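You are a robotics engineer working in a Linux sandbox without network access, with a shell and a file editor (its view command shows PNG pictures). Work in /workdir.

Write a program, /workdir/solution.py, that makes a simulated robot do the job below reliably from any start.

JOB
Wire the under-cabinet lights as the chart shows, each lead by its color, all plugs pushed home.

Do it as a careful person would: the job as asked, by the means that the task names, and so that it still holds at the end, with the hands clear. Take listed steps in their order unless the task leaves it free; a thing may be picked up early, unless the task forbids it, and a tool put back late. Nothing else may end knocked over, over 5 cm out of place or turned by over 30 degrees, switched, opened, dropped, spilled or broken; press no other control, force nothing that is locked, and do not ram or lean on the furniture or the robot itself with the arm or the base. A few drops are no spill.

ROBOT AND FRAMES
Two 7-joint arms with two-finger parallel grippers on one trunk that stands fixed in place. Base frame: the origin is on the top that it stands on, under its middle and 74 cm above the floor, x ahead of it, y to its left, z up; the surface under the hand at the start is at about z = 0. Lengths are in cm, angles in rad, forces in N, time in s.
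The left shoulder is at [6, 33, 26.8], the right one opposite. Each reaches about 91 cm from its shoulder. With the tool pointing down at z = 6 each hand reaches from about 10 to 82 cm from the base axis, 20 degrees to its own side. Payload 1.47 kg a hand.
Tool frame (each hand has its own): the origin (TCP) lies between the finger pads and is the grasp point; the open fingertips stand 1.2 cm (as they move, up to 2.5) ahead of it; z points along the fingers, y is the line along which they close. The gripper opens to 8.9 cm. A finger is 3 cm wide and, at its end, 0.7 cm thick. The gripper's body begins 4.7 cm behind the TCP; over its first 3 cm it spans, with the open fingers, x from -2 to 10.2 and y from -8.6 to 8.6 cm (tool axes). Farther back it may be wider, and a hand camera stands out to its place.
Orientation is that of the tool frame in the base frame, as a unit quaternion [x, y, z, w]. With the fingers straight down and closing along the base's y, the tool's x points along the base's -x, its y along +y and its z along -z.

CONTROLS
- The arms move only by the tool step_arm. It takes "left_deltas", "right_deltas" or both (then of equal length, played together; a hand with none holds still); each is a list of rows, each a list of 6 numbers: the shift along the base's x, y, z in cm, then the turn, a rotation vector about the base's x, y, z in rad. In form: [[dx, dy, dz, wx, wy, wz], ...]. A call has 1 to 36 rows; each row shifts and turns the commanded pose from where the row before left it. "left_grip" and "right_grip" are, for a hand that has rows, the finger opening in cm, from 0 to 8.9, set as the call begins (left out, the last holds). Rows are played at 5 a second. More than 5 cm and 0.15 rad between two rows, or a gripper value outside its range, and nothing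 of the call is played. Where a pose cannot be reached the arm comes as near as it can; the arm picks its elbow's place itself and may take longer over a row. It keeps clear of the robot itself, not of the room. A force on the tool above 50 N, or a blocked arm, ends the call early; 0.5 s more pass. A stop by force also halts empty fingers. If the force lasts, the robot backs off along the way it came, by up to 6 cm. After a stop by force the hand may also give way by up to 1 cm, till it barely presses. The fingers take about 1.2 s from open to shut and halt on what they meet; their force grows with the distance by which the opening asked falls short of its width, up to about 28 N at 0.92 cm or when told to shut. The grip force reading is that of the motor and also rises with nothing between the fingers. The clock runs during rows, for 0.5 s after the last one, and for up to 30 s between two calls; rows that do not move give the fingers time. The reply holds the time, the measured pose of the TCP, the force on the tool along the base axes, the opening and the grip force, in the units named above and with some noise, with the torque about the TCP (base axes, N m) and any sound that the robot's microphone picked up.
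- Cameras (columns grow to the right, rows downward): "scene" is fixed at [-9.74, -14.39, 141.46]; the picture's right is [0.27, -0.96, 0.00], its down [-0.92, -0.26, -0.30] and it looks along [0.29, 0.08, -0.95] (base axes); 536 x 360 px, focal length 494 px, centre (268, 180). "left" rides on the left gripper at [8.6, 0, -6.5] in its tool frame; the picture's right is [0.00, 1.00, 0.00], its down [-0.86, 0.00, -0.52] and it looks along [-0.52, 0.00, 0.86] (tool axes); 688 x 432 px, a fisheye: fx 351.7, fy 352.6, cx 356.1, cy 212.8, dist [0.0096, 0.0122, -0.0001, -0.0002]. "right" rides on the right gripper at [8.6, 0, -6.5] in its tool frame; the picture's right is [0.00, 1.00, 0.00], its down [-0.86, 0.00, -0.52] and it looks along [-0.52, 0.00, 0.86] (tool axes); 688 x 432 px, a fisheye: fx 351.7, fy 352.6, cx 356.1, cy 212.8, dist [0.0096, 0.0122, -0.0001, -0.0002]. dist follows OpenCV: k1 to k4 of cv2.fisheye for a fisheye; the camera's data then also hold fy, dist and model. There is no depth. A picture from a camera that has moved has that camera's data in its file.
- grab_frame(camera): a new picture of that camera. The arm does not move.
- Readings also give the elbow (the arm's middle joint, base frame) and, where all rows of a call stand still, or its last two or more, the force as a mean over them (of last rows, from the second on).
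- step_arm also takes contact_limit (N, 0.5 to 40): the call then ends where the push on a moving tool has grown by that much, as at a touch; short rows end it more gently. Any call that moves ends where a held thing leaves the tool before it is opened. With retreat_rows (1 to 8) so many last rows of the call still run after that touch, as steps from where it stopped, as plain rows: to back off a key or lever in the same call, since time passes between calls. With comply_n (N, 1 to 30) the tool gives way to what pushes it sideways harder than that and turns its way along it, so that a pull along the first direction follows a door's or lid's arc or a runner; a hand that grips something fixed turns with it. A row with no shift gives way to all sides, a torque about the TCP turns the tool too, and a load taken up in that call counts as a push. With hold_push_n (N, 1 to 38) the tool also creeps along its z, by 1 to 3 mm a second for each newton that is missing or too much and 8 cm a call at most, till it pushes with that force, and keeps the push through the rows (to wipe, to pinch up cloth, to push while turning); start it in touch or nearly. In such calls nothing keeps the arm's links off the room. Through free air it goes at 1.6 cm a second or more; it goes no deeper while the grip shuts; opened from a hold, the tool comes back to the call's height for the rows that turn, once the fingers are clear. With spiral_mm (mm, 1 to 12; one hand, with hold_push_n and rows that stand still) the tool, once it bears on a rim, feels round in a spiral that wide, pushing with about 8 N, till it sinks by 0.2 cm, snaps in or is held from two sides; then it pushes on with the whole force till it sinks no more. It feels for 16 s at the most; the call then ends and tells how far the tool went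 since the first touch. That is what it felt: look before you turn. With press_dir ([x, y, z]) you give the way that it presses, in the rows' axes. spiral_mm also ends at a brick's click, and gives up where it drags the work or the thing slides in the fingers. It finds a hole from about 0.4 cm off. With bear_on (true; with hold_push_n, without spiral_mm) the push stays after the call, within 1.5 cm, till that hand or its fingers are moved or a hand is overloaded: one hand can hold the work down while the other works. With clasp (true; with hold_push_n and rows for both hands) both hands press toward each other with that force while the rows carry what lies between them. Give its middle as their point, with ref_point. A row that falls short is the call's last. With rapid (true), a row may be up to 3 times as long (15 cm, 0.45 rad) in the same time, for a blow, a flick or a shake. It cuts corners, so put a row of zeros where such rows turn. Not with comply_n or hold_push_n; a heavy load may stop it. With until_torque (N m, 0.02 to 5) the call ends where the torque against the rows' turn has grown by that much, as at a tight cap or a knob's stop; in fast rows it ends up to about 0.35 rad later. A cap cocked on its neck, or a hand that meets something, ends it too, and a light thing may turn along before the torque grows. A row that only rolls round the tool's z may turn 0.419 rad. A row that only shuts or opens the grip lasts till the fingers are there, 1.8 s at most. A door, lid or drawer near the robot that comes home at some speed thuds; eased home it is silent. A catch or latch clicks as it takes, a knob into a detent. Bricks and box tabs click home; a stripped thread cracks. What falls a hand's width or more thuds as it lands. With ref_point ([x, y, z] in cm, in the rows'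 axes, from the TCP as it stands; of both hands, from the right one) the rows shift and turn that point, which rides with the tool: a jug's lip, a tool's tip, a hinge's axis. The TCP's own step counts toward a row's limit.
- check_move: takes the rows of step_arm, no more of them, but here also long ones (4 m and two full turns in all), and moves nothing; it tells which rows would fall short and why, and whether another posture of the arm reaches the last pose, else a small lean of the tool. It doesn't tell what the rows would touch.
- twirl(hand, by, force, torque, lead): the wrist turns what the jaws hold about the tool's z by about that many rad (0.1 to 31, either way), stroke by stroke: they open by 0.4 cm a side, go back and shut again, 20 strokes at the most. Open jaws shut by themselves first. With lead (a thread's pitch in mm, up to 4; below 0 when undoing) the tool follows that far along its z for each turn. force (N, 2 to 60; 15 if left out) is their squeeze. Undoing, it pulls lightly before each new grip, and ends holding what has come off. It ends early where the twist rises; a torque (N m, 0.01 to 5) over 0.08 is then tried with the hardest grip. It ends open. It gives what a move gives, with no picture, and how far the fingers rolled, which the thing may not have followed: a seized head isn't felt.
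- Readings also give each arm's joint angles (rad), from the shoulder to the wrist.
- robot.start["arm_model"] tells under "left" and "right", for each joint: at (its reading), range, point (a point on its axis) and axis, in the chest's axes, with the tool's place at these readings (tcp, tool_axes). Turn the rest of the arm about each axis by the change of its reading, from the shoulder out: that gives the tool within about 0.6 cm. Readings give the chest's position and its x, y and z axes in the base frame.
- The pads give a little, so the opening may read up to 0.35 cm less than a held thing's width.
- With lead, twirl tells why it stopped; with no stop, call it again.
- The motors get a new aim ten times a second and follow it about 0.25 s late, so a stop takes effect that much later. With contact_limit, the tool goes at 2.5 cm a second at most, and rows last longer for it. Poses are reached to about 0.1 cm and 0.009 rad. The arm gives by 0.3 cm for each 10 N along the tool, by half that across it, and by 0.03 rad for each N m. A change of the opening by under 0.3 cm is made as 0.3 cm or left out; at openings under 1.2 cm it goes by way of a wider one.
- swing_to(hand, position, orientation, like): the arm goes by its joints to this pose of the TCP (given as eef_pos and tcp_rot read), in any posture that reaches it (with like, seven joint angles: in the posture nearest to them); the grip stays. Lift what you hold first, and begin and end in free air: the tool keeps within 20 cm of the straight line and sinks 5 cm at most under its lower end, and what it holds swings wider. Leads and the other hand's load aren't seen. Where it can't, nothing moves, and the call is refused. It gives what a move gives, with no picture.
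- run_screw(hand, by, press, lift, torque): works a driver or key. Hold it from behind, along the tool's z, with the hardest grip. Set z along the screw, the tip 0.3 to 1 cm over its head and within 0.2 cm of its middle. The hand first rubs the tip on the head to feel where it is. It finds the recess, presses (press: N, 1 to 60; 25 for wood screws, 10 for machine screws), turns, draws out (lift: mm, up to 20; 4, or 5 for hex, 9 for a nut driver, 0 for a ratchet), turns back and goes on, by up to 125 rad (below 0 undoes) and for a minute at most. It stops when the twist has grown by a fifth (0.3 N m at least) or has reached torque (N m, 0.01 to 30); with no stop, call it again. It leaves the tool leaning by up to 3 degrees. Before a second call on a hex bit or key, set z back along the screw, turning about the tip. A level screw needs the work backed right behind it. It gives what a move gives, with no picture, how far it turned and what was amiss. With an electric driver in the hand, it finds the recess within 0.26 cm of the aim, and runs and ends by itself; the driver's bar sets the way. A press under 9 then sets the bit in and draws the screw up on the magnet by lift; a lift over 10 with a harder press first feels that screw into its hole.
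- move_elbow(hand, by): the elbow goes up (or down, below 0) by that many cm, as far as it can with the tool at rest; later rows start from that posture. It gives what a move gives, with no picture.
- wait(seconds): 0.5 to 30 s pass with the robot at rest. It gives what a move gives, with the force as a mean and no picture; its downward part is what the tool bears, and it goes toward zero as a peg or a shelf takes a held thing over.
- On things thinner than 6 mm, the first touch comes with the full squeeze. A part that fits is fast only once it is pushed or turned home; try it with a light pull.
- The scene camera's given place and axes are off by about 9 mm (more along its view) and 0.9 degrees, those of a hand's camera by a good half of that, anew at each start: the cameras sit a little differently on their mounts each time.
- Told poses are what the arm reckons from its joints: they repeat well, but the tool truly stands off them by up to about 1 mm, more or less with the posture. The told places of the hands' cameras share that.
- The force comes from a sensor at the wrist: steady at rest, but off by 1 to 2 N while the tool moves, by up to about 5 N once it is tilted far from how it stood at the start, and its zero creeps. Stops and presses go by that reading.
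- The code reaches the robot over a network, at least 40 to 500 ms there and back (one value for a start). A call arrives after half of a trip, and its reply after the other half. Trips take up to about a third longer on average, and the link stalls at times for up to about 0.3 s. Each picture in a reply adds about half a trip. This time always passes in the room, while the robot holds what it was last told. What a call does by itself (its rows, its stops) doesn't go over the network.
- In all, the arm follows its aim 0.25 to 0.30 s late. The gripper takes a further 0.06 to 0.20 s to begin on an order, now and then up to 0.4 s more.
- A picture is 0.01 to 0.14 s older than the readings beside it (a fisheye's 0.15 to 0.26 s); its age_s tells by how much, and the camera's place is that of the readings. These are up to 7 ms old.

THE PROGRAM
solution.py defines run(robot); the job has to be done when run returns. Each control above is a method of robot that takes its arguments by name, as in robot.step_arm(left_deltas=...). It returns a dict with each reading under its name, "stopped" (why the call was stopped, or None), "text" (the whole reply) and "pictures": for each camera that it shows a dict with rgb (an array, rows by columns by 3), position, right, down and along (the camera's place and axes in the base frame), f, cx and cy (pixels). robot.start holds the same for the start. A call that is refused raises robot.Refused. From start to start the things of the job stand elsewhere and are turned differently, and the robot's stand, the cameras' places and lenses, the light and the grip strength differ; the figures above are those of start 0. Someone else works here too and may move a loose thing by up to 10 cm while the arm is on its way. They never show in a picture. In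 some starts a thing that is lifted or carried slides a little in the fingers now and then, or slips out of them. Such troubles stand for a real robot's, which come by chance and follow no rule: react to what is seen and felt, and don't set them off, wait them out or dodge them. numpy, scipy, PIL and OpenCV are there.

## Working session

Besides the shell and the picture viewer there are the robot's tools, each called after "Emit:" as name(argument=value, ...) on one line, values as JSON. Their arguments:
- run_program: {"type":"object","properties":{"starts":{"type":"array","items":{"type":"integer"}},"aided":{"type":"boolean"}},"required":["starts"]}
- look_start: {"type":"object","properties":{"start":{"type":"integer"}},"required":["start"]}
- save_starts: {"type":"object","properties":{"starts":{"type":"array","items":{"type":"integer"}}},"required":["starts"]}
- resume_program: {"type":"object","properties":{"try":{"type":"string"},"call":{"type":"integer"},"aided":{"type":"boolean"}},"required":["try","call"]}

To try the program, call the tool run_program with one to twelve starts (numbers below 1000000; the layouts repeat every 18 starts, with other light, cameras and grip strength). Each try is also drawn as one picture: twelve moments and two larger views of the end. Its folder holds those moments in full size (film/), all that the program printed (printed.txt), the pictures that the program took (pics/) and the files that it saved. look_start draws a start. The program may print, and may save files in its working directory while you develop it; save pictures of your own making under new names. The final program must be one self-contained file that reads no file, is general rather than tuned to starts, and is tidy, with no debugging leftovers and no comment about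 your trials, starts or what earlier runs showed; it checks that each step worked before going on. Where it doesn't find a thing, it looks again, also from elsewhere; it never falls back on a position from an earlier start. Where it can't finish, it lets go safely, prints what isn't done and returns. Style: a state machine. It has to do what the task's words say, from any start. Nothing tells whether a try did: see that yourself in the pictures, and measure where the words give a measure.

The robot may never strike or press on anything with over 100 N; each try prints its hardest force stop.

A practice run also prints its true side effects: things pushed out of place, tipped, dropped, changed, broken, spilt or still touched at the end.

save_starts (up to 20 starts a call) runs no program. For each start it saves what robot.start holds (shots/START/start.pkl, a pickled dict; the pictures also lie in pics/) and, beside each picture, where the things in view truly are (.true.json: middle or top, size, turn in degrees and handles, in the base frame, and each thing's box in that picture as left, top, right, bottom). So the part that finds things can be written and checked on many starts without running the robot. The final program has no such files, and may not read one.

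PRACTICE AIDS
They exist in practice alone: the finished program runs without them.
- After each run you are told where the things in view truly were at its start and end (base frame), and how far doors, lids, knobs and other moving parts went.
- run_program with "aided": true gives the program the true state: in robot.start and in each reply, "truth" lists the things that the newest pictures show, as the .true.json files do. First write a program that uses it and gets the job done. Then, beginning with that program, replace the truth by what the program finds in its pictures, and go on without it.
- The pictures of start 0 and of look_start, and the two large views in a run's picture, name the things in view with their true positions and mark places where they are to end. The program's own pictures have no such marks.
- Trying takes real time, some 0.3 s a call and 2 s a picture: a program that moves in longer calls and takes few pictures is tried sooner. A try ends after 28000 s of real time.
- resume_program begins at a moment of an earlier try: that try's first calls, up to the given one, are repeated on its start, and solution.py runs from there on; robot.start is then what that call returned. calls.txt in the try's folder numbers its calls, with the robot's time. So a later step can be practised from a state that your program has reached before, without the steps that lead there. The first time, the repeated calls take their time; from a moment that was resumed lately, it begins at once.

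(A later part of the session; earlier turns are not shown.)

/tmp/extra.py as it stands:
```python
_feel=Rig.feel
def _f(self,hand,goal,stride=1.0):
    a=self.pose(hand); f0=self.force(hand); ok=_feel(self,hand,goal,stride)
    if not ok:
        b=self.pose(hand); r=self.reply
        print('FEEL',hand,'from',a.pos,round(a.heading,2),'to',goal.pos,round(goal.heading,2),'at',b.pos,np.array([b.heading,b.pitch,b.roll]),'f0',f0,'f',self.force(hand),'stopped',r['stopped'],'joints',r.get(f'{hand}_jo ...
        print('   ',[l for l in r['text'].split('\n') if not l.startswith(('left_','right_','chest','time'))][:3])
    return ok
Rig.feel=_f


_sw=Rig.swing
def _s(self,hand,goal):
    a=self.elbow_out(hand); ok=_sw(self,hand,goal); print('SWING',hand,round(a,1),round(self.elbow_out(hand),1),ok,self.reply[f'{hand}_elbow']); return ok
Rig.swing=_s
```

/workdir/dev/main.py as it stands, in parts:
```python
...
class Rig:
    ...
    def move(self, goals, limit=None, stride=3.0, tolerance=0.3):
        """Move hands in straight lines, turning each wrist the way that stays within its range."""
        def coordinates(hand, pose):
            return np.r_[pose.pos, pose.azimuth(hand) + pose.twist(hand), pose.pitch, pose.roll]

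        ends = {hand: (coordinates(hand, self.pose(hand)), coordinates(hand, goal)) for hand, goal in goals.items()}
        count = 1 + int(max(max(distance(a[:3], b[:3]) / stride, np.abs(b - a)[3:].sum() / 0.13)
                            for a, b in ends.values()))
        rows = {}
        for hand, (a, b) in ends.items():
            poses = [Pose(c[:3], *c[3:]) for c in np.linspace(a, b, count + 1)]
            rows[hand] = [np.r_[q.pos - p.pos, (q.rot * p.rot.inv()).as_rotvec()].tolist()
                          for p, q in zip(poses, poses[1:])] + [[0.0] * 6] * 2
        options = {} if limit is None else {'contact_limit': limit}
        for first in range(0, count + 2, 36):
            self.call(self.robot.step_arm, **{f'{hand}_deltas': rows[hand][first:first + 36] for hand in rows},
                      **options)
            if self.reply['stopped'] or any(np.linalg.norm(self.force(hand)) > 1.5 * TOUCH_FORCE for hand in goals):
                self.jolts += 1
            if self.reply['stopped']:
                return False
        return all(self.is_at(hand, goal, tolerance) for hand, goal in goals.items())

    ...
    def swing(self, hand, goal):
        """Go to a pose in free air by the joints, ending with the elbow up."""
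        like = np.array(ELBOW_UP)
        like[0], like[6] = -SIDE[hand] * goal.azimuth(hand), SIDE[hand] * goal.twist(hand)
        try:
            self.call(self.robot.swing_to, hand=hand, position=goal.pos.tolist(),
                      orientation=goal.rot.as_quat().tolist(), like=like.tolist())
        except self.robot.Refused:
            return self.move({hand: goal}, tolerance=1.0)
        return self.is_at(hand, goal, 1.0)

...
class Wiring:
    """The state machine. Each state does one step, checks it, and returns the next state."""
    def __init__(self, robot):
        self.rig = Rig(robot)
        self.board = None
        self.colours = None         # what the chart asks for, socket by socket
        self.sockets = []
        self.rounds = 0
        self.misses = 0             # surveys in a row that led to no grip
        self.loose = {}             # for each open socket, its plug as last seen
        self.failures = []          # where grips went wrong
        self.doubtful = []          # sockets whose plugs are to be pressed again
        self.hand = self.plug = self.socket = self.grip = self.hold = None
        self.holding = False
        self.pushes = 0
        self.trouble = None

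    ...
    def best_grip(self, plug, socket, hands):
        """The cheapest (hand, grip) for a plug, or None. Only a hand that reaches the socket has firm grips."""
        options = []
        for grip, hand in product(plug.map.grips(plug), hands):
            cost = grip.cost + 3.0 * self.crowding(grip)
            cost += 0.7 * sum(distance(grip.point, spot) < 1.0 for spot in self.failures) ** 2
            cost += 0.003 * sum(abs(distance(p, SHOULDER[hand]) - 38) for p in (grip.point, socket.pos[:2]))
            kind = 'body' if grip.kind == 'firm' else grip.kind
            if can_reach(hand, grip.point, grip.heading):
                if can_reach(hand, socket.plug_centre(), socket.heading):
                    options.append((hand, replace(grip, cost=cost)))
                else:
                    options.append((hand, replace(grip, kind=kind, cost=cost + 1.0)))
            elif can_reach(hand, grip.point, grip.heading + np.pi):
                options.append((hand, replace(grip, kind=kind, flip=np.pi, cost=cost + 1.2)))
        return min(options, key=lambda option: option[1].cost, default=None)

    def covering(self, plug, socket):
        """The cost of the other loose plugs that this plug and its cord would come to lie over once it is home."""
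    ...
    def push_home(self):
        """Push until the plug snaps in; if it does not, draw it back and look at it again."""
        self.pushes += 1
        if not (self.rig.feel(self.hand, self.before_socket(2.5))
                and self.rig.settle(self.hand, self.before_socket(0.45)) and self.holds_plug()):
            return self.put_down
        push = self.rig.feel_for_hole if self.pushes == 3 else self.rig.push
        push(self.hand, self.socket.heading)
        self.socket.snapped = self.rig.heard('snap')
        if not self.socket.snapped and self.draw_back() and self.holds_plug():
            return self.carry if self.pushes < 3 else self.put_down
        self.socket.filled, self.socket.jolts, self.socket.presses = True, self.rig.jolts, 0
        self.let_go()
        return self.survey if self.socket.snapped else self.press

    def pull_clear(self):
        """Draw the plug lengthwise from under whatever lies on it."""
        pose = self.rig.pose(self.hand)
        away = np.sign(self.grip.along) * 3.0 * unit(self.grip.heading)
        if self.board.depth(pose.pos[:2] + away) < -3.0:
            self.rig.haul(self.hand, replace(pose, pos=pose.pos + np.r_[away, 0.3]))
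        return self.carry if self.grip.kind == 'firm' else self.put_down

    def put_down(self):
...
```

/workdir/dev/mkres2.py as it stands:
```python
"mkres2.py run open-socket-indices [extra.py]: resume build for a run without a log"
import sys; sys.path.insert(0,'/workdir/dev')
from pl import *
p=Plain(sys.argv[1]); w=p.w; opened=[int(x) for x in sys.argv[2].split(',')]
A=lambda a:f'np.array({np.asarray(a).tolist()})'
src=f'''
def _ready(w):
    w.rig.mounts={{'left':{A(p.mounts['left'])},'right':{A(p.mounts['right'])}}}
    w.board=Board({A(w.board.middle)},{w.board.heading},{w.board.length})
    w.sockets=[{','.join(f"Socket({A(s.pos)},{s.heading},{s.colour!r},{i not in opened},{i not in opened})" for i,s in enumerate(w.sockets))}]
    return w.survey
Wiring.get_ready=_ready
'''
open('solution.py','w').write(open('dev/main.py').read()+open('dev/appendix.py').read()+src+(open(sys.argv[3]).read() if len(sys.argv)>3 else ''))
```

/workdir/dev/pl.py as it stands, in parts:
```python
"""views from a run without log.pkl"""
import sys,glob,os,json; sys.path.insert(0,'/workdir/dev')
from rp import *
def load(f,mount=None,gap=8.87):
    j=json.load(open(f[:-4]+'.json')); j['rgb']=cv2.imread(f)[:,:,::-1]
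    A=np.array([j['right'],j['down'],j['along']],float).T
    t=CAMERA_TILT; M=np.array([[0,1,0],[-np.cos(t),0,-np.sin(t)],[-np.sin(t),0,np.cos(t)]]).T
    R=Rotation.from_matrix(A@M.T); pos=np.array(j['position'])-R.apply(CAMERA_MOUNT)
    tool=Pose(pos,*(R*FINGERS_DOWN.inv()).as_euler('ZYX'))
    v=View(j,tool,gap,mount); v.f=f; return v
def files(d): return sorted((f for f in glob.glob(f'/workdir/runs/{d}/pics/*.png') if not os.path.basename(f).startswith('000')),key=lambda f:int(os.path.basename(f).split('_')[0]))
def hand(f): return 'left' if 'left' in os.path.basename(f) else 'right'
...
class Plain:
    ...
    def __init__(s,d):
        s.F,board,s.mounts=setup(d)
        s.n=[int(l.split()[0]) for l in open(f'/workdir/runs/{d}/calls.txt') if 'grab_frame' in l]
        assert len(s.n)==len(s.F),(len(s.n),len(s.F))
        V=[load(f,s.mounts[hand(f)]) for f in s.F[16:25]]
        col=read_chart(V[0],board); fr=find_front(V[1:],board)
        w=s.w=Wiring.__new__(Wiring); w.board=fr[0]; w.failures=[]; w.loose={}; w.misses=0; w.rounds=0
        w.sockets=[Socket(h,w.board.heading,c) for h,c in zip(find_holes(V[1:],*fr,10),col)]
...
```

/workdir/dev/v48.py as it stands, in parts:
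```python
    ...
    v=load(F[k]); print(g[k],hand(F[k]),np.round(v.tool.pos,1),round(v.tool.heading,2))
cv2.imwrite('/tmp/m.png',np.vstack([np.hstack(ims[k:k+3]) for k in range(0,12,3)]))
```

Emit:
resume_program(try="033_start48112", call=209, aided=true)

```text
start 48112: the program ran to its end; ended at 853 s after 159 calls; force stops 0; side effects: none; picture: runs/038_start48112/film.png
truly, at the start (base frame, cm): yellow lead middle [12.0, 14.3, 0.3]; yellow plug middle [22.8, 19.1, 0.6], turned -81.0 degrees; yellow plug middle [23.8, 13.2, 0.7], turned -81.0 degrees; black lead middle [26.2, 13.3, 0.3]; black plug middle [37.2, 17.4, 0.6], turned -84.0 degrees; black plug middle [37.8, 11.5, 0.6], turned -84.0 degrees; red lead middle [23.7, -0.7, 0.3]; red plug middle [35.4, -2.5, 0.6], turned -113.0 degrees; red plug middle [33.0, -8.0, 0.6], turned -113.0 degrees; blue lead middle [23.1, -18.0, 0.3]; blue plug middle [34.3, -21.8, 0.6], turned -123.0 degrees; blue plug middle [31.0, -26.8, 0.6], turned -123.0 degrees; green lead middle [17.3, -42.7, 0.3]; green plug middle [26.6, -35.5, 0.6], turned -67.0 degrees; green plug middle [28.9, -41.0, 0.6], turned -67.0 degrees; wiring chart middle [71.8, -6.7, 13.3], turned -90.0 degrees
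truly, at the end (base frame, cm): yellow lead middle [31.5, 12.3, 1.9]; yellow plug middle [41.1, 24.5, 3.2], turned -90.0 degrees; yellow plug middle [41.1, 0.1, 3.2], turned -90.0 degrees; black lead middle [30.0, 9.7, 1.5]; black plug middle [41.1, 14.5, 3.2], turned -90.0 degrees; black plug middle [41.1, 4.3, 3.2], turned -89.0 degrees; red lead middle [29.9, -13.4, 1.5]; red plug middle [41.1, -8.3, 3.2], turned -89.0 degrees; red plug middle [41.1, -18.0, 3.2], turned -89.0 degrees; blue lead middle [31.2, -15.5, 1.9]; blue plug middle [41.1, -4.1, 3.2], turned -89.0 degrees; blue plug middle [41.1, -26.9, 3.2], turned -90.0 degrees; green lead middle [29.9, -35.9, 1.6]; green plug middle [41.1, -31.1, 3.2], turned -90.0 degrees; green plug middle [41.1, -40.5, 3.2], turned -91.0 degrees; bumper holder middle [17.0, 77.2, 0.8], turned 0.0 degrees
SWING right 20.6 -0.7 True [-13.0, -38.89, 48.99]
All 10 plugs are home.
 SagcP SagLD SagcP S IRRRRRRRRR I.
```

```bash
cd /workdir && cp dev/main.py dev/main_v039.py && cp dev/main.py solution.py && python -c "import solution"
```

```text
(no output)
```

Emit:
run_program(starts=[500,501,502,503,504,505,506,507,508,509,510,511])

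```text
start 500: the program ran to its end; ended at 936 s after 349 calls; force stops 0; side effects: none; picture: runs/039_start500/film.png
truly, at the start (base frame, cm): yellow lead middle [25.2, 34.4, 0.3]; yellow plug middle [32.6, 43.6, 0.6], turned -53.0 degrees; yellow plug middle [36.2, 38.8, 0.6], turned -53.0 degrees; black lead middle [21.2, 16.8, 0.4]; black plug middle [29.8, 24.7, 0.6], turned -60.0 degrees; black plug middle [32.7, 19.6, 0.6], turned -64.0 degrees; red lead middle [20.7, 10.3, 0.3]; red plug middle [32.0, 12.2, 0.6], turned -96.0 degrees; red plug middle [32.2, 6.5, 0.6], turned -95.0 degrees; blue lead middle [22.6, -0.7, 0.3]; blue plug middle [34.0, 2.2, 0.6], turned -91.0 degrees; blue plug middle [34.0, -3.8, 0.6], turned -91.0 degrees; green lead middle [12.4, -10.3, 0.3]; green plug middle [24.2, -10.0, 0.6], turned -104.0 degrees; green plug middle [22.8, -15.9, 0.6], turned -104.0 degrees; wiring chart middle [71.2, 14.2, 13.3], turned -89.0 degrees
truly, at the end (base frame, cm): yellow lead middle [31.5, 32.3, 2.0]; yellow plug middle [41.1, 44.5, 3.2], turned -89.0 degrees; yellow plug middle [41.1, 20.1, 3.2], turned -90.0 degrees; black lead middle [30.0, 29.5, 1.5]; black plug middle [41.1, 34.5, 3.2], turned -90.0 degrees; black plug middle [41.1, 24.3, 3.2], turned -90.0 degrees; red lead middle [29.9, 7.4, 1.5]; red plug middle [41.1, 11.7, 3.2], turned -90.0 degrees; red plug middle [41.1, 2.0, 3.2], turned -90.0 degrees; blue lead middle [31.2, 4.5, 1.9]; blue plug middle [41.1, 15.9, 3.2], turned -90.0 degrees; blue plug middle [41.1, -6.9, 3.2], turned -90.0 degrees; green lead middle [29.9, -15.7, 1.7]; green plug middle [41.1, -11.1, 3.2], turned -90.0 degrees; green plug middle [41.1, -20.5, 3.3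], turned -90.0 degrees
All 10 plugs are home.

start 501: the program ran to its end; ended at 1914 s after 826 calls; force stops 0; side effects: none; picture: runs/039_start501/film.png
truly, at the start (base frame, cm): yellow lead middle [22.0, 16.5, 0.3]; yellow plug middle [29.9, 25.2, 0.6], turned -55.0 degrees; yellow plug middle [33.3, 20.3, 0.6], turned -56.0 degrees; black lead middle [19.2, 7.7, 0.4]; black plug middle [28.5, 14.8, 0.6], turned -66.0 degrees; black plug middle [30.9, 9.4, 0.6], turned -69.0 degrees; red lead middle [26.2, -8.9, 0.3]; red plug middle [36.9, -3.8, 0.6], turned -79.0 degrees; red plug middle [38.0, -9.7, 0.6], turned -79.0 degrees; blue lead middle [26.3, -27.5, 0.4]; blue plug middle [35.0, -19.2, 0.6], turned -59.0 degrees; blue plug middle [37.5, -24.7, 0.6], turned -61.0 degrees; green lead middle [22.6, -33.2, 0.3]; green plug middle [33.9, -35.4, 0.6], turned -115.0 degrees; green plug middle [32.3, -40.1, 0.6], turned -113.0 degrees; wiring chart middle [71.4, -1.8, 13.3], turned -90.0 degrees
truly, at the end (base frame, cm): yellow lead middle [31.5, 17.4, 1.9]; yellow plug middle [41.1, 29.5, 3.2], turned -91.0 degrees; yellow plug middle [41.1, 5.1, 3.2], turned -90.0 degrees; black lead middle [30.0, 14.1, 1.5]; black plug middle [41.1, 19.5, 3.2], turned -91.0 degrees; black plug middle [41.1, 9.3, 3.2], turned -90.0 degrees; red lead middle [29.9, -8.3, 1.3]; red plug middle [41.1, -3.3, 3.2], turned -91.0 degrees; red plug middle [41.1, -13.0, 3.1], turned -90.0 degrees; blue lead middle [32.4, -12.7, 1.7]; blue plug middle [41.1, 0.9, 3.2], turned -89.0 degrees; blue plug middle [41.1, -21.9, 3.2], turned 90.0 degrees; green lead middle [30.1, -32.1, 1.5]; green plug middle [41.1, -26.1, 3.3], turned -90.0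 degrees; green plug middle [41.1, -35.5, 3.1], turned -90.0 degrees; bumper holder middle [17.0, 82.2, 0.8], turned 0.0 degrees
All 10 plugs are home.

start 502: the program ran to its end; ended at 845 s after 361 calls; force stops 0; side effects: none; picture: runs/039_start502/film.png
truly, at the start (base frame, cm): yellow lead middle [12.0, 14.3, 0.3]; yellow plug middle [22.8, 19.1, 0.6], turned -81.0 degrees; yellow plug middle [23.8, 13.2, 0.7], turned -81.0 degrees; black lead middle [26.2, 13.3, 0.3]; black plug middle [37.2, 17.4, 0.6], turned -84.0 degrees; black plug middle [37.8, 11.5, 0.6], turned -84.0 degrees; red lead middle [23.7, -0.7, 0.3]; red plug middle [35.4, -2.5, 0.6], turned -113.0 degrees; red plug middle [33.0, -8.0, 0.6], turned -113.0 degrees; blue lead middle [23.1, -18.0, 0.3]; blue plug middle [34.3, -21.8, 0.6], turned -123.0 degrees; blue plug middle [31.0, -26.8, 0.6], turned -123.0 degrees; green lead middle [17.3, -42.7, 0.3]; green plug middle [26.6, -35.5, 0.6], turned -67.0 degrees; green plug middle [28.9, -41.0, 0.6], turned -67.0 degrees; downlight box middle [72.0, -55.0, 3.8], turned -98.0 degrees
truly, at the end (base frame, cm): yellow lead middle [31.5, 12.3, 2.0]; yellow plug middle [41.1, 24.5, 3.2], turned -90.0 degrees; yellow plug middle [41.1, 0.1, 3.2], turned -90.0 degrees; black lead middle [30.0, 9.2, 1.5]; black plug middle [41.1, 14.5, 3.2], turned -90.0 degrees; black plug middle [41.1, 4.3, 3.2], turned -90.0 degrees; red lead middle [29.9, -13.3, 1.5]; red plug middle [41.1, -8.3, 3.2], turned -91.0 degrees; red plug middle [41.1, -18.0, 3.2], turned -90.0 degrees; blue lead middle [31.2, -15.4, 1.9]; blue plug middle [41.1, -4.1, 3.2], turned -91.0 degrees; blue plug middle [41.1, -26.9, 3.2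], turned -90.0 degrees; green lead middle [29.9, -35.9, 1.6]; green plug middle [41.1, -31.1, 3.2], turned -90.0 degrees; green plug middle [41.1, -40.5, 3.2], turned -91.0 degrees; bumper holder middle [17.0, 77.2, 0.8], turned 0.0 degrees
All 10 plugs are home.

start 503: the program ran to its end; ended at 943 s after 380 calls; force stops 0; side effects: none; picture: runs/039_start503/film.png
truly, at the start (base frame, cm): yellow lead middle [26.1, 33.5, 0.3]; yellow plug middle [37.6, 36.3, 0.6], turned -91.0 degrees; yellow plug middle [37.5, 30.3, 0.6], turned -91.0 degrees; black lead middle [25.6, 13.0, 0.3]; black plug middle [36.8, 16.6, 0.6], turned -87.0 degrees; black plug middle [37.1, 10.6, 0.6], turned -87.0 degrees; red lead middle [25.3, 0.5, 0.5]; red plug middle [35.3, 6.7, 0.6], turned -73.0 degrees; red plug middle [37.0, 1.3, 0.7], turned -73.0 degrees; blue lead middle [25.9, -1.9, 0.4]; blue plug middle [37.1, -5.0, 0.6], turned -117.0 degrees; blue plug middle [34.4, -10.3, 0.6], turned -122.0 degrees; green lead middle [26.9, -35.9, 0.3]; green plug middle [37.6, -31.1, 0.6], turned -81.0 degrees; green plug middle [38.6, -37.0, 0.6], turned -81.0 degrees; wiring chart middle [70.9, 2.0, 13.3], turned -90.0 degrees
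truly, at the end (base frame, cm): yellow lead middle [31.5, 22.3, 2.0]; yellow plug middle [41.1, 34.5, 3.2], turned -90.0 degrees; yellow plug middle [41.1, 10.1, 3.2], turned -90.0 degrees; black lead middle [30.0, 19.5, 1.5]; black plug middle [41.1, 24.5, 3.2], turned -90.0 degrees; black plug middle [41.1, 14.3, 3.2], turned -90.0 degrees; red lead middle [29.9, -3.1, 1.5]; red plug middle [41.1, 1.7, 3.2], turned -90.0 degrees; red plug middle [41.1, -8.0, 3.2], turned -91.0 degrees; blue lead middle [33.8, -5.6, 2.6]; blue plug middle [41.1, 5.9, 3.3], turned 172.0 degrees; blue plug middle [41.1, -16.9, 3.1], turned -90.0 degrees; green lead middle [29.9, -25.6, 1.6]; green plug middle [41.1, -21.1, 3.2], turned -90.0 degrees; green plug middle [41.1, -30.5, 3.2], turned -91.0 degrees; bumper holder middle [17.0, 87.2, 0.8], turned 0.0 degrees
All 10 plugs are home.

start 504: the program ran to its end; ended at 836 s after 345 calls; force stops 0; side effects: none; picture: runs/039_start504/film.png
truly, at the start (base frame, cm): yellow lead middle [18.8, 20.0, 0.3]; yellow plug middle [30.6, 20.7, 0.6], turned -101.0 degrees; yellow plug middle [29.4, 14.8, 0.6], turned -101.0 degrees; black lead middle [14.0, -2.3, 0.3]; black plug middle [25.7, -0.5, 0.6], turned -96.0 degrees; black plug middle [25.1, -6.4, 0.6], turned -96.0 degrees; red lead middle [23.0, -10.3, 0.3]; red plug middle [34.7, -9.1, 0.6], turned -99.0 degrees; red plug middle [33.8, -15.0, 0.6], turned -99.0 degrees; blue lead middle [19.9, -21.6, 0.3]; blue plug middle [31.7, -20.3, 0.6], turned -98.0 degrees; blue plug middle [30.8, -26.2, 0.6], turned -98.0 degrees; green lead middle [26.6, -37.7, 0.3]; green plug middle [37.6, -33.5, 0.6], turned -84.0 degrees; green plug middle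 [38.3, -39.5, 0.6], turned -84.0 degrees; downlight box middle [72.0, -55.0, 3.8], turned -98.0 degrees
truly, at the end (base frame, cm): yellow lead middle [31.6, 12.3, 1.6]; yellow plug middle [41.1, 24.5, 3.2], turned -90.0 degrees; yellow plug middle [41.1, 0.1, 3.2], turned -90.0 degrees; black lead middle [29.9, 9.6, 1.6]; black plug middle [41.1, 14.5, 3.2], turned -90.0 degrees; black plug middle [41.1, 4.3, 3.2], turned -90.0 degrees; red lead middle [29.9, -13.7, 1.5]; red plug middle [41.1, -8.3, 3.2], turned -90.0 degrees; red plug middle [41.1, -18.0, 3.2], turned -90.0 degrees; blue lead middle [31.2, -15.4, 1.9]; blue plug middle [41.1, -4.1, 3.2], turned -90.0 degrees; blue plug middle [41.1, -26.9, 3.2], turned -90.0 degrees; green lead middle [29.9, -36.0, 1.5]; green plug middle [41.1, -31.1, 3.2], turned -89.0 degrees; green plug middle [41.1, -40.5, 3.2], turned -90.0 degrees; bumper holder middle [17.0, 77.2, 0.8], turned 0.0 degrees
All 10 plugs are home.

start 505: the program ran to its end; ended at 929 s after 376 calls; force stops 0; side effects: none; picture: runs/039_start505/film.png
truly, at the start (base frame, cm): yellow lead middle [26.1, 24.9, 0.3]; yellow plug middle [36.2, 30.9, 0.6], turned -74.0 degrees; yellow plug middle [37.9, 25.2, 0.6], turned -74.0 degrees; black lead middle [18.4, 15.4, 0.3]; black plug middle [30.1, 17.0, 0.6], turned -97.0 degrees; black plug middle [29.3, 11.1, 0.6], turned -97.0 degrees; red lead middle [23.6, -2.7, 0.4]; red plug middle [32.0, 5.3, 0.6], turned -64.0 degrees; red plug middle [35.3, 0.2, 0.7], turned -62.0 degrees; blue lead middle [25.6, -3.9, 0.4]; blue plug middle [37.3, -5.0, 0.6], turned -109.0 degrees; blue plug middle [35.3, -10.6, 0.6], turned -110.0 degrees; green lead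 middle [20.7, -14.9, 0.3]; green plug middle [31.6, -18.9, 0.6], turned -119.0 degrees; green plug middle [28.5, -23.9, 0.6], turned -127.0 degrees; wiring chart middle [71.6, 3.7, 13.3], turned -90.0 degrees
truly, at the end (base frame, cm): yellow lead middle [31.5, 22.3, 1.9]; yellow plug middle [41.1, 34.5, 3.2], turned -90.0 degrees; yellow plug middle [41.1, 10.1, 3.2], turned -90.0 degrees; black lead middle [30.0, 19.1, 1.5]; black plug middle [41.1, 24.5, 3.2], turned -90.0 degrees; black plug middle [41.1, 14.3, 3.2], turned -90.0 degrees; red lead middle [31.0, -4.1, 1.8]; red plug middle [41.1, -8.0, 3.3], turned -90.0 degrees; red plug middle [41.1, 1.7, 3.2], turned -90.0 degrees; blue lead middle [31.3, -5.6, 1.5]; blue plug middle [41.1, 5.9, 3.2], turned -90.0 degrees; blue plug middle [41.1, -16.9, 3.2], turned -90.0 degrees; green lead middle [29.9, -25.7, 1.6]; green plug middle [41.1, -21.1, 3.2], turned -89.0 degrees; green plug middle [41.1, -30.5, 3.2], turned -89.0 degrees; bumper holder middle [17.0, 87.2, 0.8], turned 0.0 degrees
All 10 plugs are home.

start 506: the program ran to its end; ended at 1127 s after 473 calls; force stops 0; side effects: none; picture: runs/039_start506/film.png
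truly, at the start (base frame, cm): yellow lead middle [18.3, 20.0, 0.4]; yellow plug middle [30.0, 20.4, 0.6], turned -102.0 degrees; yellow plug middle [28.8, 14.6, 0.6], turned -102.0 degrees; black lead middle [26.1, 16.0, 0.3]; black plug middle [37.8, 16.6, 0.6], turned -102.0 degrees; black plug middle [36.6, 10.8, 0.6], turned -102.0 degrees; red lead middle [20.8, -5.4, 0.3]; red plug middle [31.0, 0.5, 0.6], turned -74.0 degrees; red plug middle [32.6, -5.3, 0.6], turned -74.0 degrees; blue lead middle [26.0, -23.5, 0.3]; blue plug middle [36.7, -18.5, 0.6], turned -80.0 degrees; blue plug middle [37.7, -24.4, 0.6], turned -80.0 degrees; green lead middle [23.8, -41.9, 0.3]; green plug middle [35.2, -38.9, 0.6], turned -90.0 degrees; green plug middle [35.1, -44.9, 0.6], turned -90.0 degrees; wiring chart middle [71.6, -10.4, 13.3], turned -89.0 degrees
truly, at the end (base frame, cm): yellow lead middle [31.5, 12.3, 1.9]; yellow plug middle [41.1, 24.5, 3.2], turned -90.0 degrees; yellow plug middle [41.1, 0.1, 3.2], turned -90.0 degrees; black lead middle [30.0, 9.2, 1.4]; black plug middle [41.1, 14.5, 3.2], turned -90.0 degrees; black plug middle [41.1, 4.3, 3.2], turned -90.0 degrees; red lead middle [29.9, -12.8, 1.6]; red plug middle [41.1, -8.3, 3.2], turned -90.0 degrees; red plug middle [41.1, -18.0, 3.3], turned -90.0 degrees; blue lead middle [31.2, -15.5, 1.9]; blue plug middle [41.1, -4.1, 3.2], turned -90.0 degrees; blue plug middle [41.1, -26.9, 3.2], turned -90.0 degrees; green lead middle [29.9, -35.7, 1.6]; green plug middle [41.1, -31.1, 3.2], turned -90.0 degrees; green plug middle [41.1, -40.5, 3.2], turned -90.0 degrees; bumper holder middle [17.0, 77.2, 0.8], turned 0.0 degrees
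All 10 plugs are home.

start 507: the program ran to its end; ended at 825 s after 348 calls; force stops 0; side effects: none; picture: runs/039_start507/film.png
truly, at the start (base frame, cm): yellow lead middle [24.3, 28.2, 0.3]; yellow plug middle [34.1, 34.9, 0.6], turned -70.0 degrees; yellow plug middle [36.1, 29.2, 0.6], turned -70.0 degrees; black lead middle [15.6, 9.7, 0.3]; black plug middle [26.5, 15.6, 0.6], turned -70.0 degrees; black plug middle [26.6, 10.0, 0.6], turned -70.0 degrees; red lead middle [20.5, 2.6, 0.4]; red plug middle [32.5, 2.9, 0.6], turned -97.0 degrees; red plug middle [30.7, -2.7, 0.6], turned -105.0 degrees; blue lead middle [24.5, -8.0, 0.3]; blue plug middle [36.2, -8.5, 0.6], turned -108.0 degrees; blue plug middle [34.4, -14.3, 0.6], turned -108.0 degrees; green lead middle [25.9, -25.4, 0.3]; green plug middle [36.9, -21.4, 0.6], turned -85.0 degrees; green plug middle [37.5, -27.4, 0.6], turned -85.0 degrees; wiring chart middle [70.9, 2.0, 13.3], turned -90.0 degrees
truly, at the end (base frame, cm): yellow lead middle [31.5, 22.3, 1.7]; yellow plug middle [41.1, 34.5, 3.2], turned -90.0 degrees; yellow plug middle [41.1, 10.1, 3.2], turned -90.0 degrees; black lead middle [31.1, 15.7, 1.5]; black plug middle [41.1, 24.5, 3.2], turned -90.0 degrees; black plug middle [41.1, 14.3, 3.2], turned -90.0 degrees; red lead middle [32.1, 1.9, 1.7]; red plug middle [41.1, 1.7, 3.2], turned -90.0 degrees; red plug middle [41.1, -8.0, 3.2], turned -90.0 degrees; blue lead middle [31.3, -5.6, 1.7]; blue plug middle [41.1, 5.9, 3.2], turned -90.0 degrees; blue plug middle [41.1, -16.9, 3.2], turned -89.0 degrees; green lead middle [29.9, -25.7, 1.6]; green plug middle [41.1, -21.1, 3.2], turned -90.0 degrees; green plug middle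 [41.1, -30.5, 3.2], turned -90.0 degrees; bumper holder middle [17.0, 87.2, 0.8], turned 0.0 degrees
All 10 plugs are home.

start 508: the program ran to its end; ended at 901 s after 367 calls; force stops 0; side effects: none; picture: runs/039_start508/film.png
truly, at the start (base frame, cm): yellow lead middle [23.0, 38.3, 0.3]; yellow plug middle [34.7, 36.4, 0.6], turned -114.0 degrees; yellow plug middle [32.2, 30.9, 0.6], turned -114.0 degrees; black lead middle [25.5, 15.2, 0.3]; black plug middle [37.0, 17.4, 0.6], turned -94.0 degrees; black plug middle [36.6, 11.5, 0.6], turned -94.0 degrees; red lead middle [21.5, -5.6, 0.3]; red plug middle [31.8, 0.2, 0.6], turned -75.0 degrees; red plug middle [33.3, -5.7, 0.6], turned -75.0 degrees; blue lead middle [25.3, -13.0, 0.4]; blue plug middle [36.7, -15.9, 0.6], turned -118.0 degrees; blue plug middle [33.9, -21.2, 0.6], turned -119.0 degrees; green lead middle [17.8, -23.6, 0.3]; green plug middle [29.3, -26.1, 0.6], turned -117.0 degrees; green plug middle [26.5, -31.4, 0.6], turned -117.0 degrees; wiring chart middle [70.9, 2.0, 13.3], turned -90.0 degrees
truly, at the end (base frame, cm): yellow lead middle [31.5, 22.2, 1.9]; yellow plug middle [41.1, 34.5, 3.2], turned -90.0 degrees; yellow plug middle [41.1, 10.1, 3.2], turned -90.0 degrees; black lead middle [30.0, 19.6, 1.4]; black plug middle [41.1, 24.5, 3.2], turned -90.0 degrees; black plug middle [41.1, 14.3, 3.2], turned -90.0 degrees; red lead middle [31.5, -0.5, 1.7]; red plug middle [41.1, 1.7, 3.2], turned -90.0 degrees; red plug middle [41.1, -8.0, 3.2], turned -90.0 degrees; blue lead middle [31.3, -5.6, 2.1]; blue plug middle [41.1, 5.9, 3.2], turned -90.0 degrees; blue plug middle [41.1, -16.9, 3.2], turned -90.0 degrees; green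 lead middle [29.9, -25.6, 1.6]; green plug middle [41.1, -21.1, 3.2], turned -90.0 degrees; green plug middle [41.1, -30.5, 3.2], turned -90.0 degrees; bumper holder middle [17.0, 87.2, 0.8], turned 0.0 degrees
All 10 plugs are home.

start 509: the program ran to its end; ended at 803 s after 353 calls; force stops 0; side effects: none; picture: runs/039_start509/film.png
truly, at the start (base frame, cm): yellow lead middle [23.4, 47.4, 0.3]; yellow plug middle [35.2, 47.4, 0.6], turned -105.0 degrees; yellow plug middle [33.6, 41.6, 0.6], turned -105.0 degrees; black lead middle [15.1, 19.5, 0.3]; black plug middle [26.3, 22.9, 0.6], turned -88.0 degrees; black plug middle [26.5, 16.9, 0.6], turned -88.0 degrees; red lead middle [23.8, 3.4, 0.4]; red plug middle [31.3, 12.3, 0.6], turned -55.0 degrees; red plug middle [35.0, 7.5, 0.6], turned -54.0 degrees; blue lead middle [22.9, 1.0, 0.5]; blue plug middle [35.1, 3.3, 0.7], turned -91.0 degrees; blue plug middle [33.4, -2.8, 0.6], turned -91.0 degrees; green lead middle [16.1, -12.1, 0.3]; green plug middle [27.8, -10.4, 0.6], turned -97.0 degrees; green plug middle [27.1, -16.4, 0.6], turned -97.0 degrees; wiring chart middle [70.9, 12.0, 13.3], turned -90.0 degrees
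truly, at the end (base frame, cm): yellow lead middle [31.5, 32.3, 1.9]; yellow plug middle [41.1, 44.5, 3.2], turned -89.0 degrees; yellow plug middle [41.1, 20.1, 3.2], turned -91.0 degrees; black lead middle [30.0, 29.4, 1.5]; black plug middle [41.1, 34.5, 3.2], turned -90.0 degrees; black plug middle [41.1, 24.3, 3.2], turned -90.0 degrees; red lead middle [29.9, 7.3, 1.6]; red plug middle [41.1, 11.7, 3.2], turned -90.0 degrees; red plug middle [41.1, 2.0, 3.3], turned -90.0 degrees; blue lead middle [31.3, 4.5, 1.7]; blue plug middle [41.1, 15.9, 3.2], turned -91.0 degrees; blue plug middle [41.1, -6.9, 3.2], turned -90.0 degrees; green lead middle [29.9, -15.7, 1.6]; green plug middle [41.1, -11.1, 3.2], turned -90.0 degrees; green plug middle [41.1, -20.5, 3.2], turned -90.0 degrees
All 10 plugs are home.

start 510: the program ran to its end; ended at 882 s after 346 calls; force stops 0; side effects: none; picture: runs/039_start510/film.png
truly, at the start (base frame, cm): yellow lead middle [15.9, 21.8, 0.3]; yellow plug middle [27.5, 24.1, 0.6], turned -93.0 degrees; yellow plug middle [27.2, 18.1, 0.6], turned -93.0 degrees; black lead middle [26.0, 14.3, 0.3]; black plug middle [37.5, 17.2, 0.6], turned -92.0 degrees; black plug middle [37.3, 11.2, 0.6], turned -92.0 degrees; red lead middle [21.5, -4.3, 0.3]; red plug middle [31.8, 1.0, 0.6], turned -79.0 degrees; red plug middle [33.5, -4.8, 0.6], turned -79.0 degrees; blue lead middle [17.5, -10.7, 0.4]; blue plug middle [28.7, -14.6, 0.6], turned -123.0 degrees; blue plug middle [25.2, -19.3, 0.6], turned -124.0 degrees; green lead middle [23.7, -41.4, 0.3]; green plug middle [34.3, -36.3, 0.6], turned -79.0 degrees; green plug middle [35.4, -42.2, 0.6], turned -79.0 degrees; wiring chart middle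 [70.9, -8.0, 13.3], turned -90.0 degrees
truly, at the end (base frame, cm): yellow lead middle [31.5, 12.3, 2.0]; yellow plug middle [41.1, 24.5, 3.2], turned -90.0 degrees; yellow plug middle [41.1, 0.1, 3.3], turned -90.0 degrees; black lead middle [30.0, 9.0, 1.5]; black plug middle [41.1, 14.5, 3.2], turned -90.0 degrees; black plug middle [41.1, 4.3, 3.2], turned -90.0 degrees; red lead middle [29.9, -13.1, 1.5]; red plug middle [41.1, -8.3, 3.2], turned -90.0 degrees; red plug middle [41.1, -18.0, 3.2], turned -90.0 degrees; blue lead middle [31.2, -15.5, 1.7]; blue plug middle [41.1, -4.1, 3.2], turned -90.0 degrees; blue plug middle [41.1, -26.9, 3.2], turned -90.0 degrees; green lead middle [29.9, -35.6, 1.6]; green plug middle [41.1, -31.1, 3.2], turned -90.0 degrees; green plug middle [41.1, -40.5, 3.2], turned -90.0 degrees; bumper holder middle [17.0, 77.2, 0.8], turned 0.0 degrees
All 10 plugs are home.

start 511: the program ran to its end; ended at 837 s after 367 calls; force stops 0; side effects: none; picture: runs/039_start511/film.png
truly, at the start (base frame, cm): yellow lead middle [23.9, 33.9, 0.3]; yellow plug middle [34.8, 38.3, 0.6], turned -82.0 degrees; yellow plug middle [35.6, 32.4, 0.6], turned -82.0 degrees; black lead middle [19.0, 20.2, 0.3]; black plug middle [30.6, 18.1, 0.6], turned -115.0 degrees; black plug middle [28.0, 12.7, 0.6], turned -115.0 degrees; red lead middle [22.2, -3.0, 0.3]; red plug middle [33.3, 1.2, 0.6], turned -84.0 degrees; red plug middle [33.9, -4.8, 0.6], turned -84.0 degrees; blue lead middle [19.5, -18.0, 0.4]; blue plug middle [26.4, -7.8, 0.7], turned -49.0 degrees; blue plug middle [31.5, -15.6, 0.7], turned -61.0 degrees; green lead middle [24.1, -18.5, 0.4]; green plug middle [35.1, -22.7,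 0.6], turned -126.0 degrees; green plug middle [31.6, -27.6, 0.6], turned -125.0 degrees; wiring chart middle [71.3, 0.6, 13.3], turned -89.0 degrees
truly, at the end (base frame, cm): yellow lead middle [31.5, 22.2, 2.0]; yellow plug middle [41.1, 34.5, 3.2], turned -90.0 degrees; yellow plug middle [41.1, 10.1, 3.2], turned -90.0 degrees; black lead middle [30.0, 19.5, 1.5]; black plug middle [41.1, 24.5, 3.2], turned -90.0 degrees; black plug middle [41.1, 14.3, 3.2], turned -90.0 degrees; red lead middle [29.9, -3.2, 1.5]; red plug middle [41.1, 1.7, 3.2], turned -90.0 degrees; red plug middle [41.1, -8.0, 3.2], turned -90.0 degrees; blue lead middle [31.6, -7.2, 1.9]; blue plug middle [41.1, 5.9, 3.3], turned -89.0 degrees; blue plug middle [41.1, -16.9, 3.2], turned -90.0 degrees; green lead middle [31.1, -22.1, 1.7]; green plug middle [41.1, -21.1, 3.2], turned -90.0 degrees; green plug middle [41.1, -30.5, 3.2], turned -90.0 degrees; bumper holder middle [17.0, 87.2, 0.8], turned 0.0 degrees
All 10 plugs are home.
```

```bash
cd /workdir && cat > dev/ends3.py <<'EOF'
import sys; sys.path.insert(0,'/workdir/dev')
from pl import *
import re
for d in sorted(d for d in os.listdir('/workdir/runs') if d[:3]==sys.argv[1]):
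    L=[l.split() for l in open(f'/workdir/runs/{d}/calls.txt') if l[0].isdigit()]
    seq=''.join({'step_arm':'s','grab_frame':'G','swing_to':'W'}[l[3]] for l in L)
    out=[]; n=54
    for p in re.split('GG',seq[53:]):
        t='.'.join(str(len(x.replace('W',''))) for x in p.split('G'))
        out.append('P' if re.fullmatch(r'1\.[678]\.[89]',t) else '-' if t=='1' else f'{t}@{n}'); n+=len(p)+2
    print(d[9:],'swings',seq.count('W')-2,' '.join(out))
EOF
python dev/ends3.py 039
```

```text
500 swings 0 - P P P P P P P P P P 93@254 -
501 swings 0 - P P P P P P P P 1.13@214 1.14@231 1.15@249 1.13@268 1.14@285 1.14@303 1.14@321 1.14@339 1.13@357 1.14@374 1.15@392 1.14@411 1.14@429 1.14@447 1.14@465 1.14@483 1.14@501 1.1@519 - - 14@530 1.14@546 1.13@564 1.14@581 1.14@599 1.14@617 1.8@635 1.1@647 - - 14@658 1.14@674 P P 93@731 -
502 swings 0 - P P P P P P P P P 1.13@230 P 92@267 -
503 swings 1 - P P P P P P P P P - - - - 14@248 P 95@283 -
504 swings 0 - P P P P P P P P P P 92@251 -
505 swings 0 - P P P P P P P P - - - - 14@225 P P 94@280 -
506 swings 0 - 1.1.7.9@57 P P P 1.6.6.9@140 P P P P - - - - 10@257 - - - 10@278 - - - 11@299 - - - 10@321 - - - 16@342 P 92@379 -
507 swings 0 - P P P P P P P P P P 93@253 -
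508 swings 1 - P P P P P P P P P 1.13@232 P 96@269 -
509 swings 2 - P P P P P P P P P P 93@257 -
510 swings 0 - P P P P P P P P P P 92@252 -
511 swings 1 - P P P P P P P P P 1.13@234 P 94@270 -
```

```bash
cd /workdir && cat > dev/v501.py <<'EOF'
import sys; sys.path.insert(0,'/workdir/dev')
from pl import *
d='039_start501'
L=[l.split() for l in open(f'/workdir/runs/{d}/calls.txt') if l[0].isdigit()]
g=[int(l[0]) for l in L if l[3]=='grab_frame']; F=files(d)
ims=[]
for n in (215,232,250,269,286,304,322,340,358,520,636,675):
    k=min(range(len(g)),key=lambda k:abs(g[k]-n-0.1)+ (5 if g[k]-g[k-1]==1 or (k+1<len(g) and g[k+1]-g[k]==1) else 0))
    im=cv2.resize(cv2.imread(F[k])[:360,100:640],(360,240)); v=load(F[k])
    cv2.putText(im,f'{g[k]} {hand(F[k])[0]} {np.round(v.tool.pos[:2])} {v.tool.heading:.1f}',(4,16),0,.5,(255,255,255),2); ims.append(im)
cv2.imwrite('/tmp/m.png',np.vstack([np.hstack(ims[k:k+4]) for k in range(0,12,4)]))
EOF
python dev/v501.py
```

```text
(no output)
```

View /tmp/m.png

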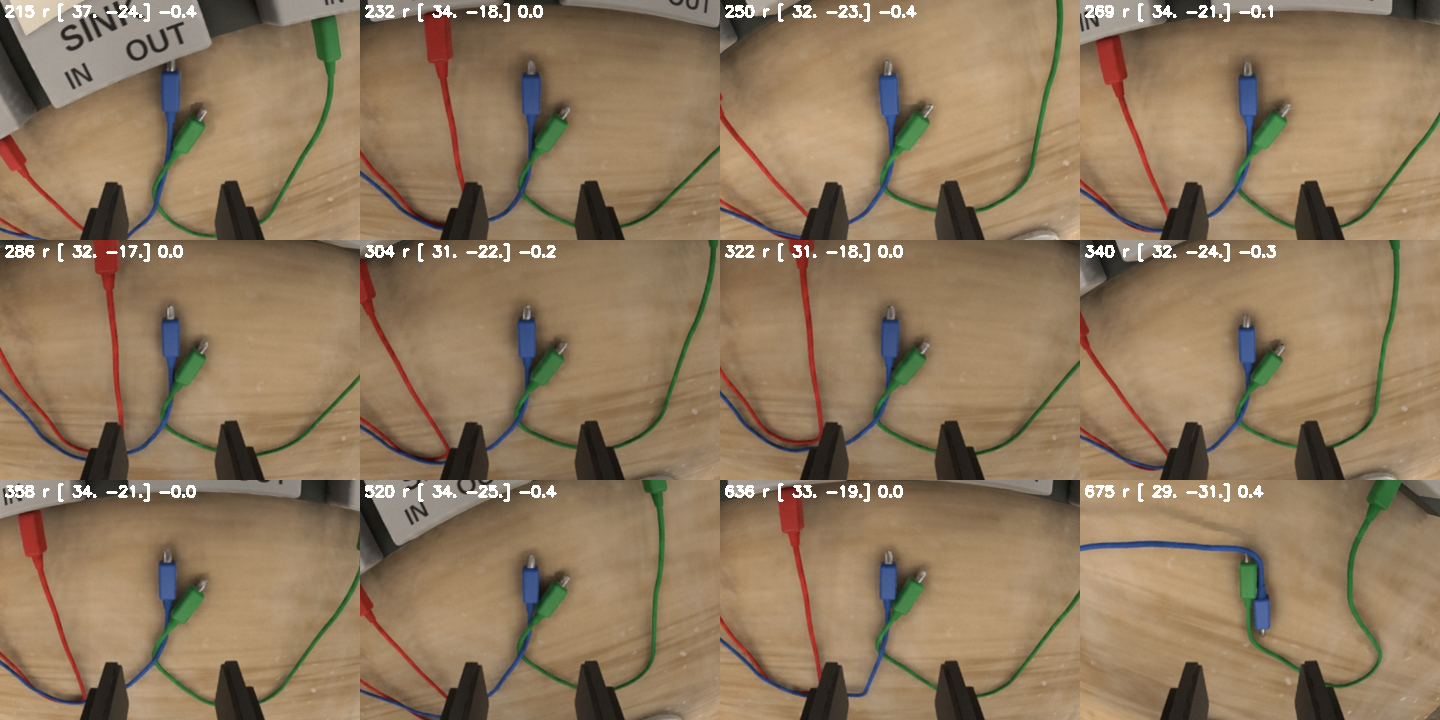

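```bash
cd /workdir && python - <<'EOF'
p='dev/main.py'; s=open(p).read()
def rep(a,b):
    global s
    assert s.count(a)==1,(a,s.count(a))
    s=s.replace(a,b)
rep("""        self.failures = []          # where grips went wrong
""","""        self.failures = []          # where grips went wrong
        self.shifts = Counter()     # by colour and kind of grip: leads moved since a plug last went home
""")
rep("""                options.append((hand, replace(grip, kind=kind, flip=np.pi, cost=cost + 1.2)))
""","""                options.append((hand, replace(grip, kind=kind, flip=np.pi, cost=cost + 1.2)))
        for _, grip in options:     # a move that has not helped gives way to other ones
            grip.cost += 0.4 * self.shifts[plug.colour, grip.kind] ** 2
""")
rep("""        return self.carry if self.grip.kind == 'firm' else self.put_down
""","""        if self.grip.kind == 'firm':
            return self.carry
        self.shifts[self.plug.colour, self.grip.kind] += 1
        return self.put_down
""")
rep("""        self.socket.filled, self.socket.jolts, self.socket.presses = True, self.rig.jolts, 0
""","""        self.socket.filled, self.socket.jolts, self.socket.presses = True, self.rig.jolts, 0
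        self.shifts.clear()
""")
open(p,'w').write(s)
EOF
awk 'length>120' dev/main.py; sed -n 209,213p runs/039_start501/calls.txt | tr '\n' ';'
cat > /tmp/extra3.py <<'EOF'
_g=Wiring.grasp
def grasp(self):
    print(self.plug.colour,self.grip.kind,round(self.grip.along,1),round(self.grip.cost,1),end='; '); return _g(self)
Wiring.grasp=grasp
Wiring.inspect=lambda self:None
MAX_ROUNDS=14
EOF
python dev/mkres2.py 039_start501 7,8 /tmp/extra3.py; python -c "import solution"
```

```text
209 476.5 s step_arm;210 478.8 s step_arm;211 482.5 s step_arm;212 482.6 s grab_frame;213 482.9 s grab_frame;
```

Emit:
resume_program(try="039_start501", call=210, aided=true)

```text
start 501: the program ran to its end; ended at 899 s after 192 calls; force stops 0; side effects: none; picture: runs/040_start501/film.png
truly, at the start (base frame, cm): yellow lead middle [22.0, 16.5, 0.3]; yellow plug middle [29.9, 25.2, 0.6], turned -55.0 degrees; yellow plug middle [33.3, 20.3, 0.6], turned -56.0 degrees; black lead middle [19.2, 7.7, 0.4]; black plug middle [28.5, 14.8, 0.6], turned -66.0 degrees; black plug middle [30.9, 9.4, 0.6], turned -69.0 degrees; red lead middle [26.2, -8.9, 0.3]; red plug middle [36.9, -3.8, 0.6], turned -79.0 degrees; red plug middle [38.0, -9.7, 0.6], turned -79.0 degrees; blue lead middle [26.3, -27.5, 0.4]; blue plug middle [35.0, -19.2, 0.6], turned -59.0 degrees; blue plug middle [37.5, -24.7, 0.6], turned -61.0 degrees; green lead middle [22.6, -33.2, 0.3]; green plug middle [33.9, -35.4, 0.6], turned -115.0 degrees; green plug middle [32.3, -40.1, 0.6], turned -113.0 degrees; wiring chart middle [71.4, -1.8, 13.3], turned -90.0 degrees
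truly, at the end (base frame, cm): yellow lead middle [31.4, 17.4, 2.1]; yellow plug middle [41.1, 29.5, 3.3], turned -90.0 degrees; yellow plug middle [41.1, 5.1, 3.2], turned -91.0 degrees; black lead middle [30.0, 14.0, 1.6]; black plug middle [41.1, 19.5, 3.3], turned -90.0 degrees; black plug middle [41.1, 9.3, 3.2], turned -90.0 degrees; red lead middle [29.9, -8.3, 1.5]; red plug middle [41.1, -3.3, 3.2], turned -90.0 degrees; red plug middle [41.1, -13.0, 3.2], turned -90.0 degrees; blue lead middle [31.7, -11.1, 2.1]; blue plug middle [41.1, 0.8, 3.2], turned -88.0 degrees; blue plug middle [41.1, -22.0, 3.2], turned -88.0 degrees; green lead middle [30.0, -31.6, 1.8]; green plug middle [41.1, -26.1, 3.3], turned -90.0 degrees; green plug middle [41.1, -35.5, 3.2], turned -90.0 degrees; bumper holder middle [17.0, 82.2, 0.8], turned 0.0 degrees
blue body 0.4 2.3; blue body 0.4 1.6; blue body 1.2 2.9; green cord -8.7 2.5; green firm -0.7 1.5; green body 1.8 1.5; blue firm -0.7 0.7; green cord -10.4 2.6; green firm -0.6 0.1; All 10 plugs are home.
 SagLD SaMagLD SagLD S SMgLD Sag SagLD SagcP S SMgLD SagcP S
```

```bash
cd /workdir && cp dev/main_v039.py solution.py
```

```text
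(no output)
```

```bash
cd /workdir && cp dev/main.py dev/main_v041.py && cp dev/main.py solution.py && python -c "import solution" && grep -c -i -E "trial|debug|truth|open\(|pickle" solution.py
```

```text
0
```

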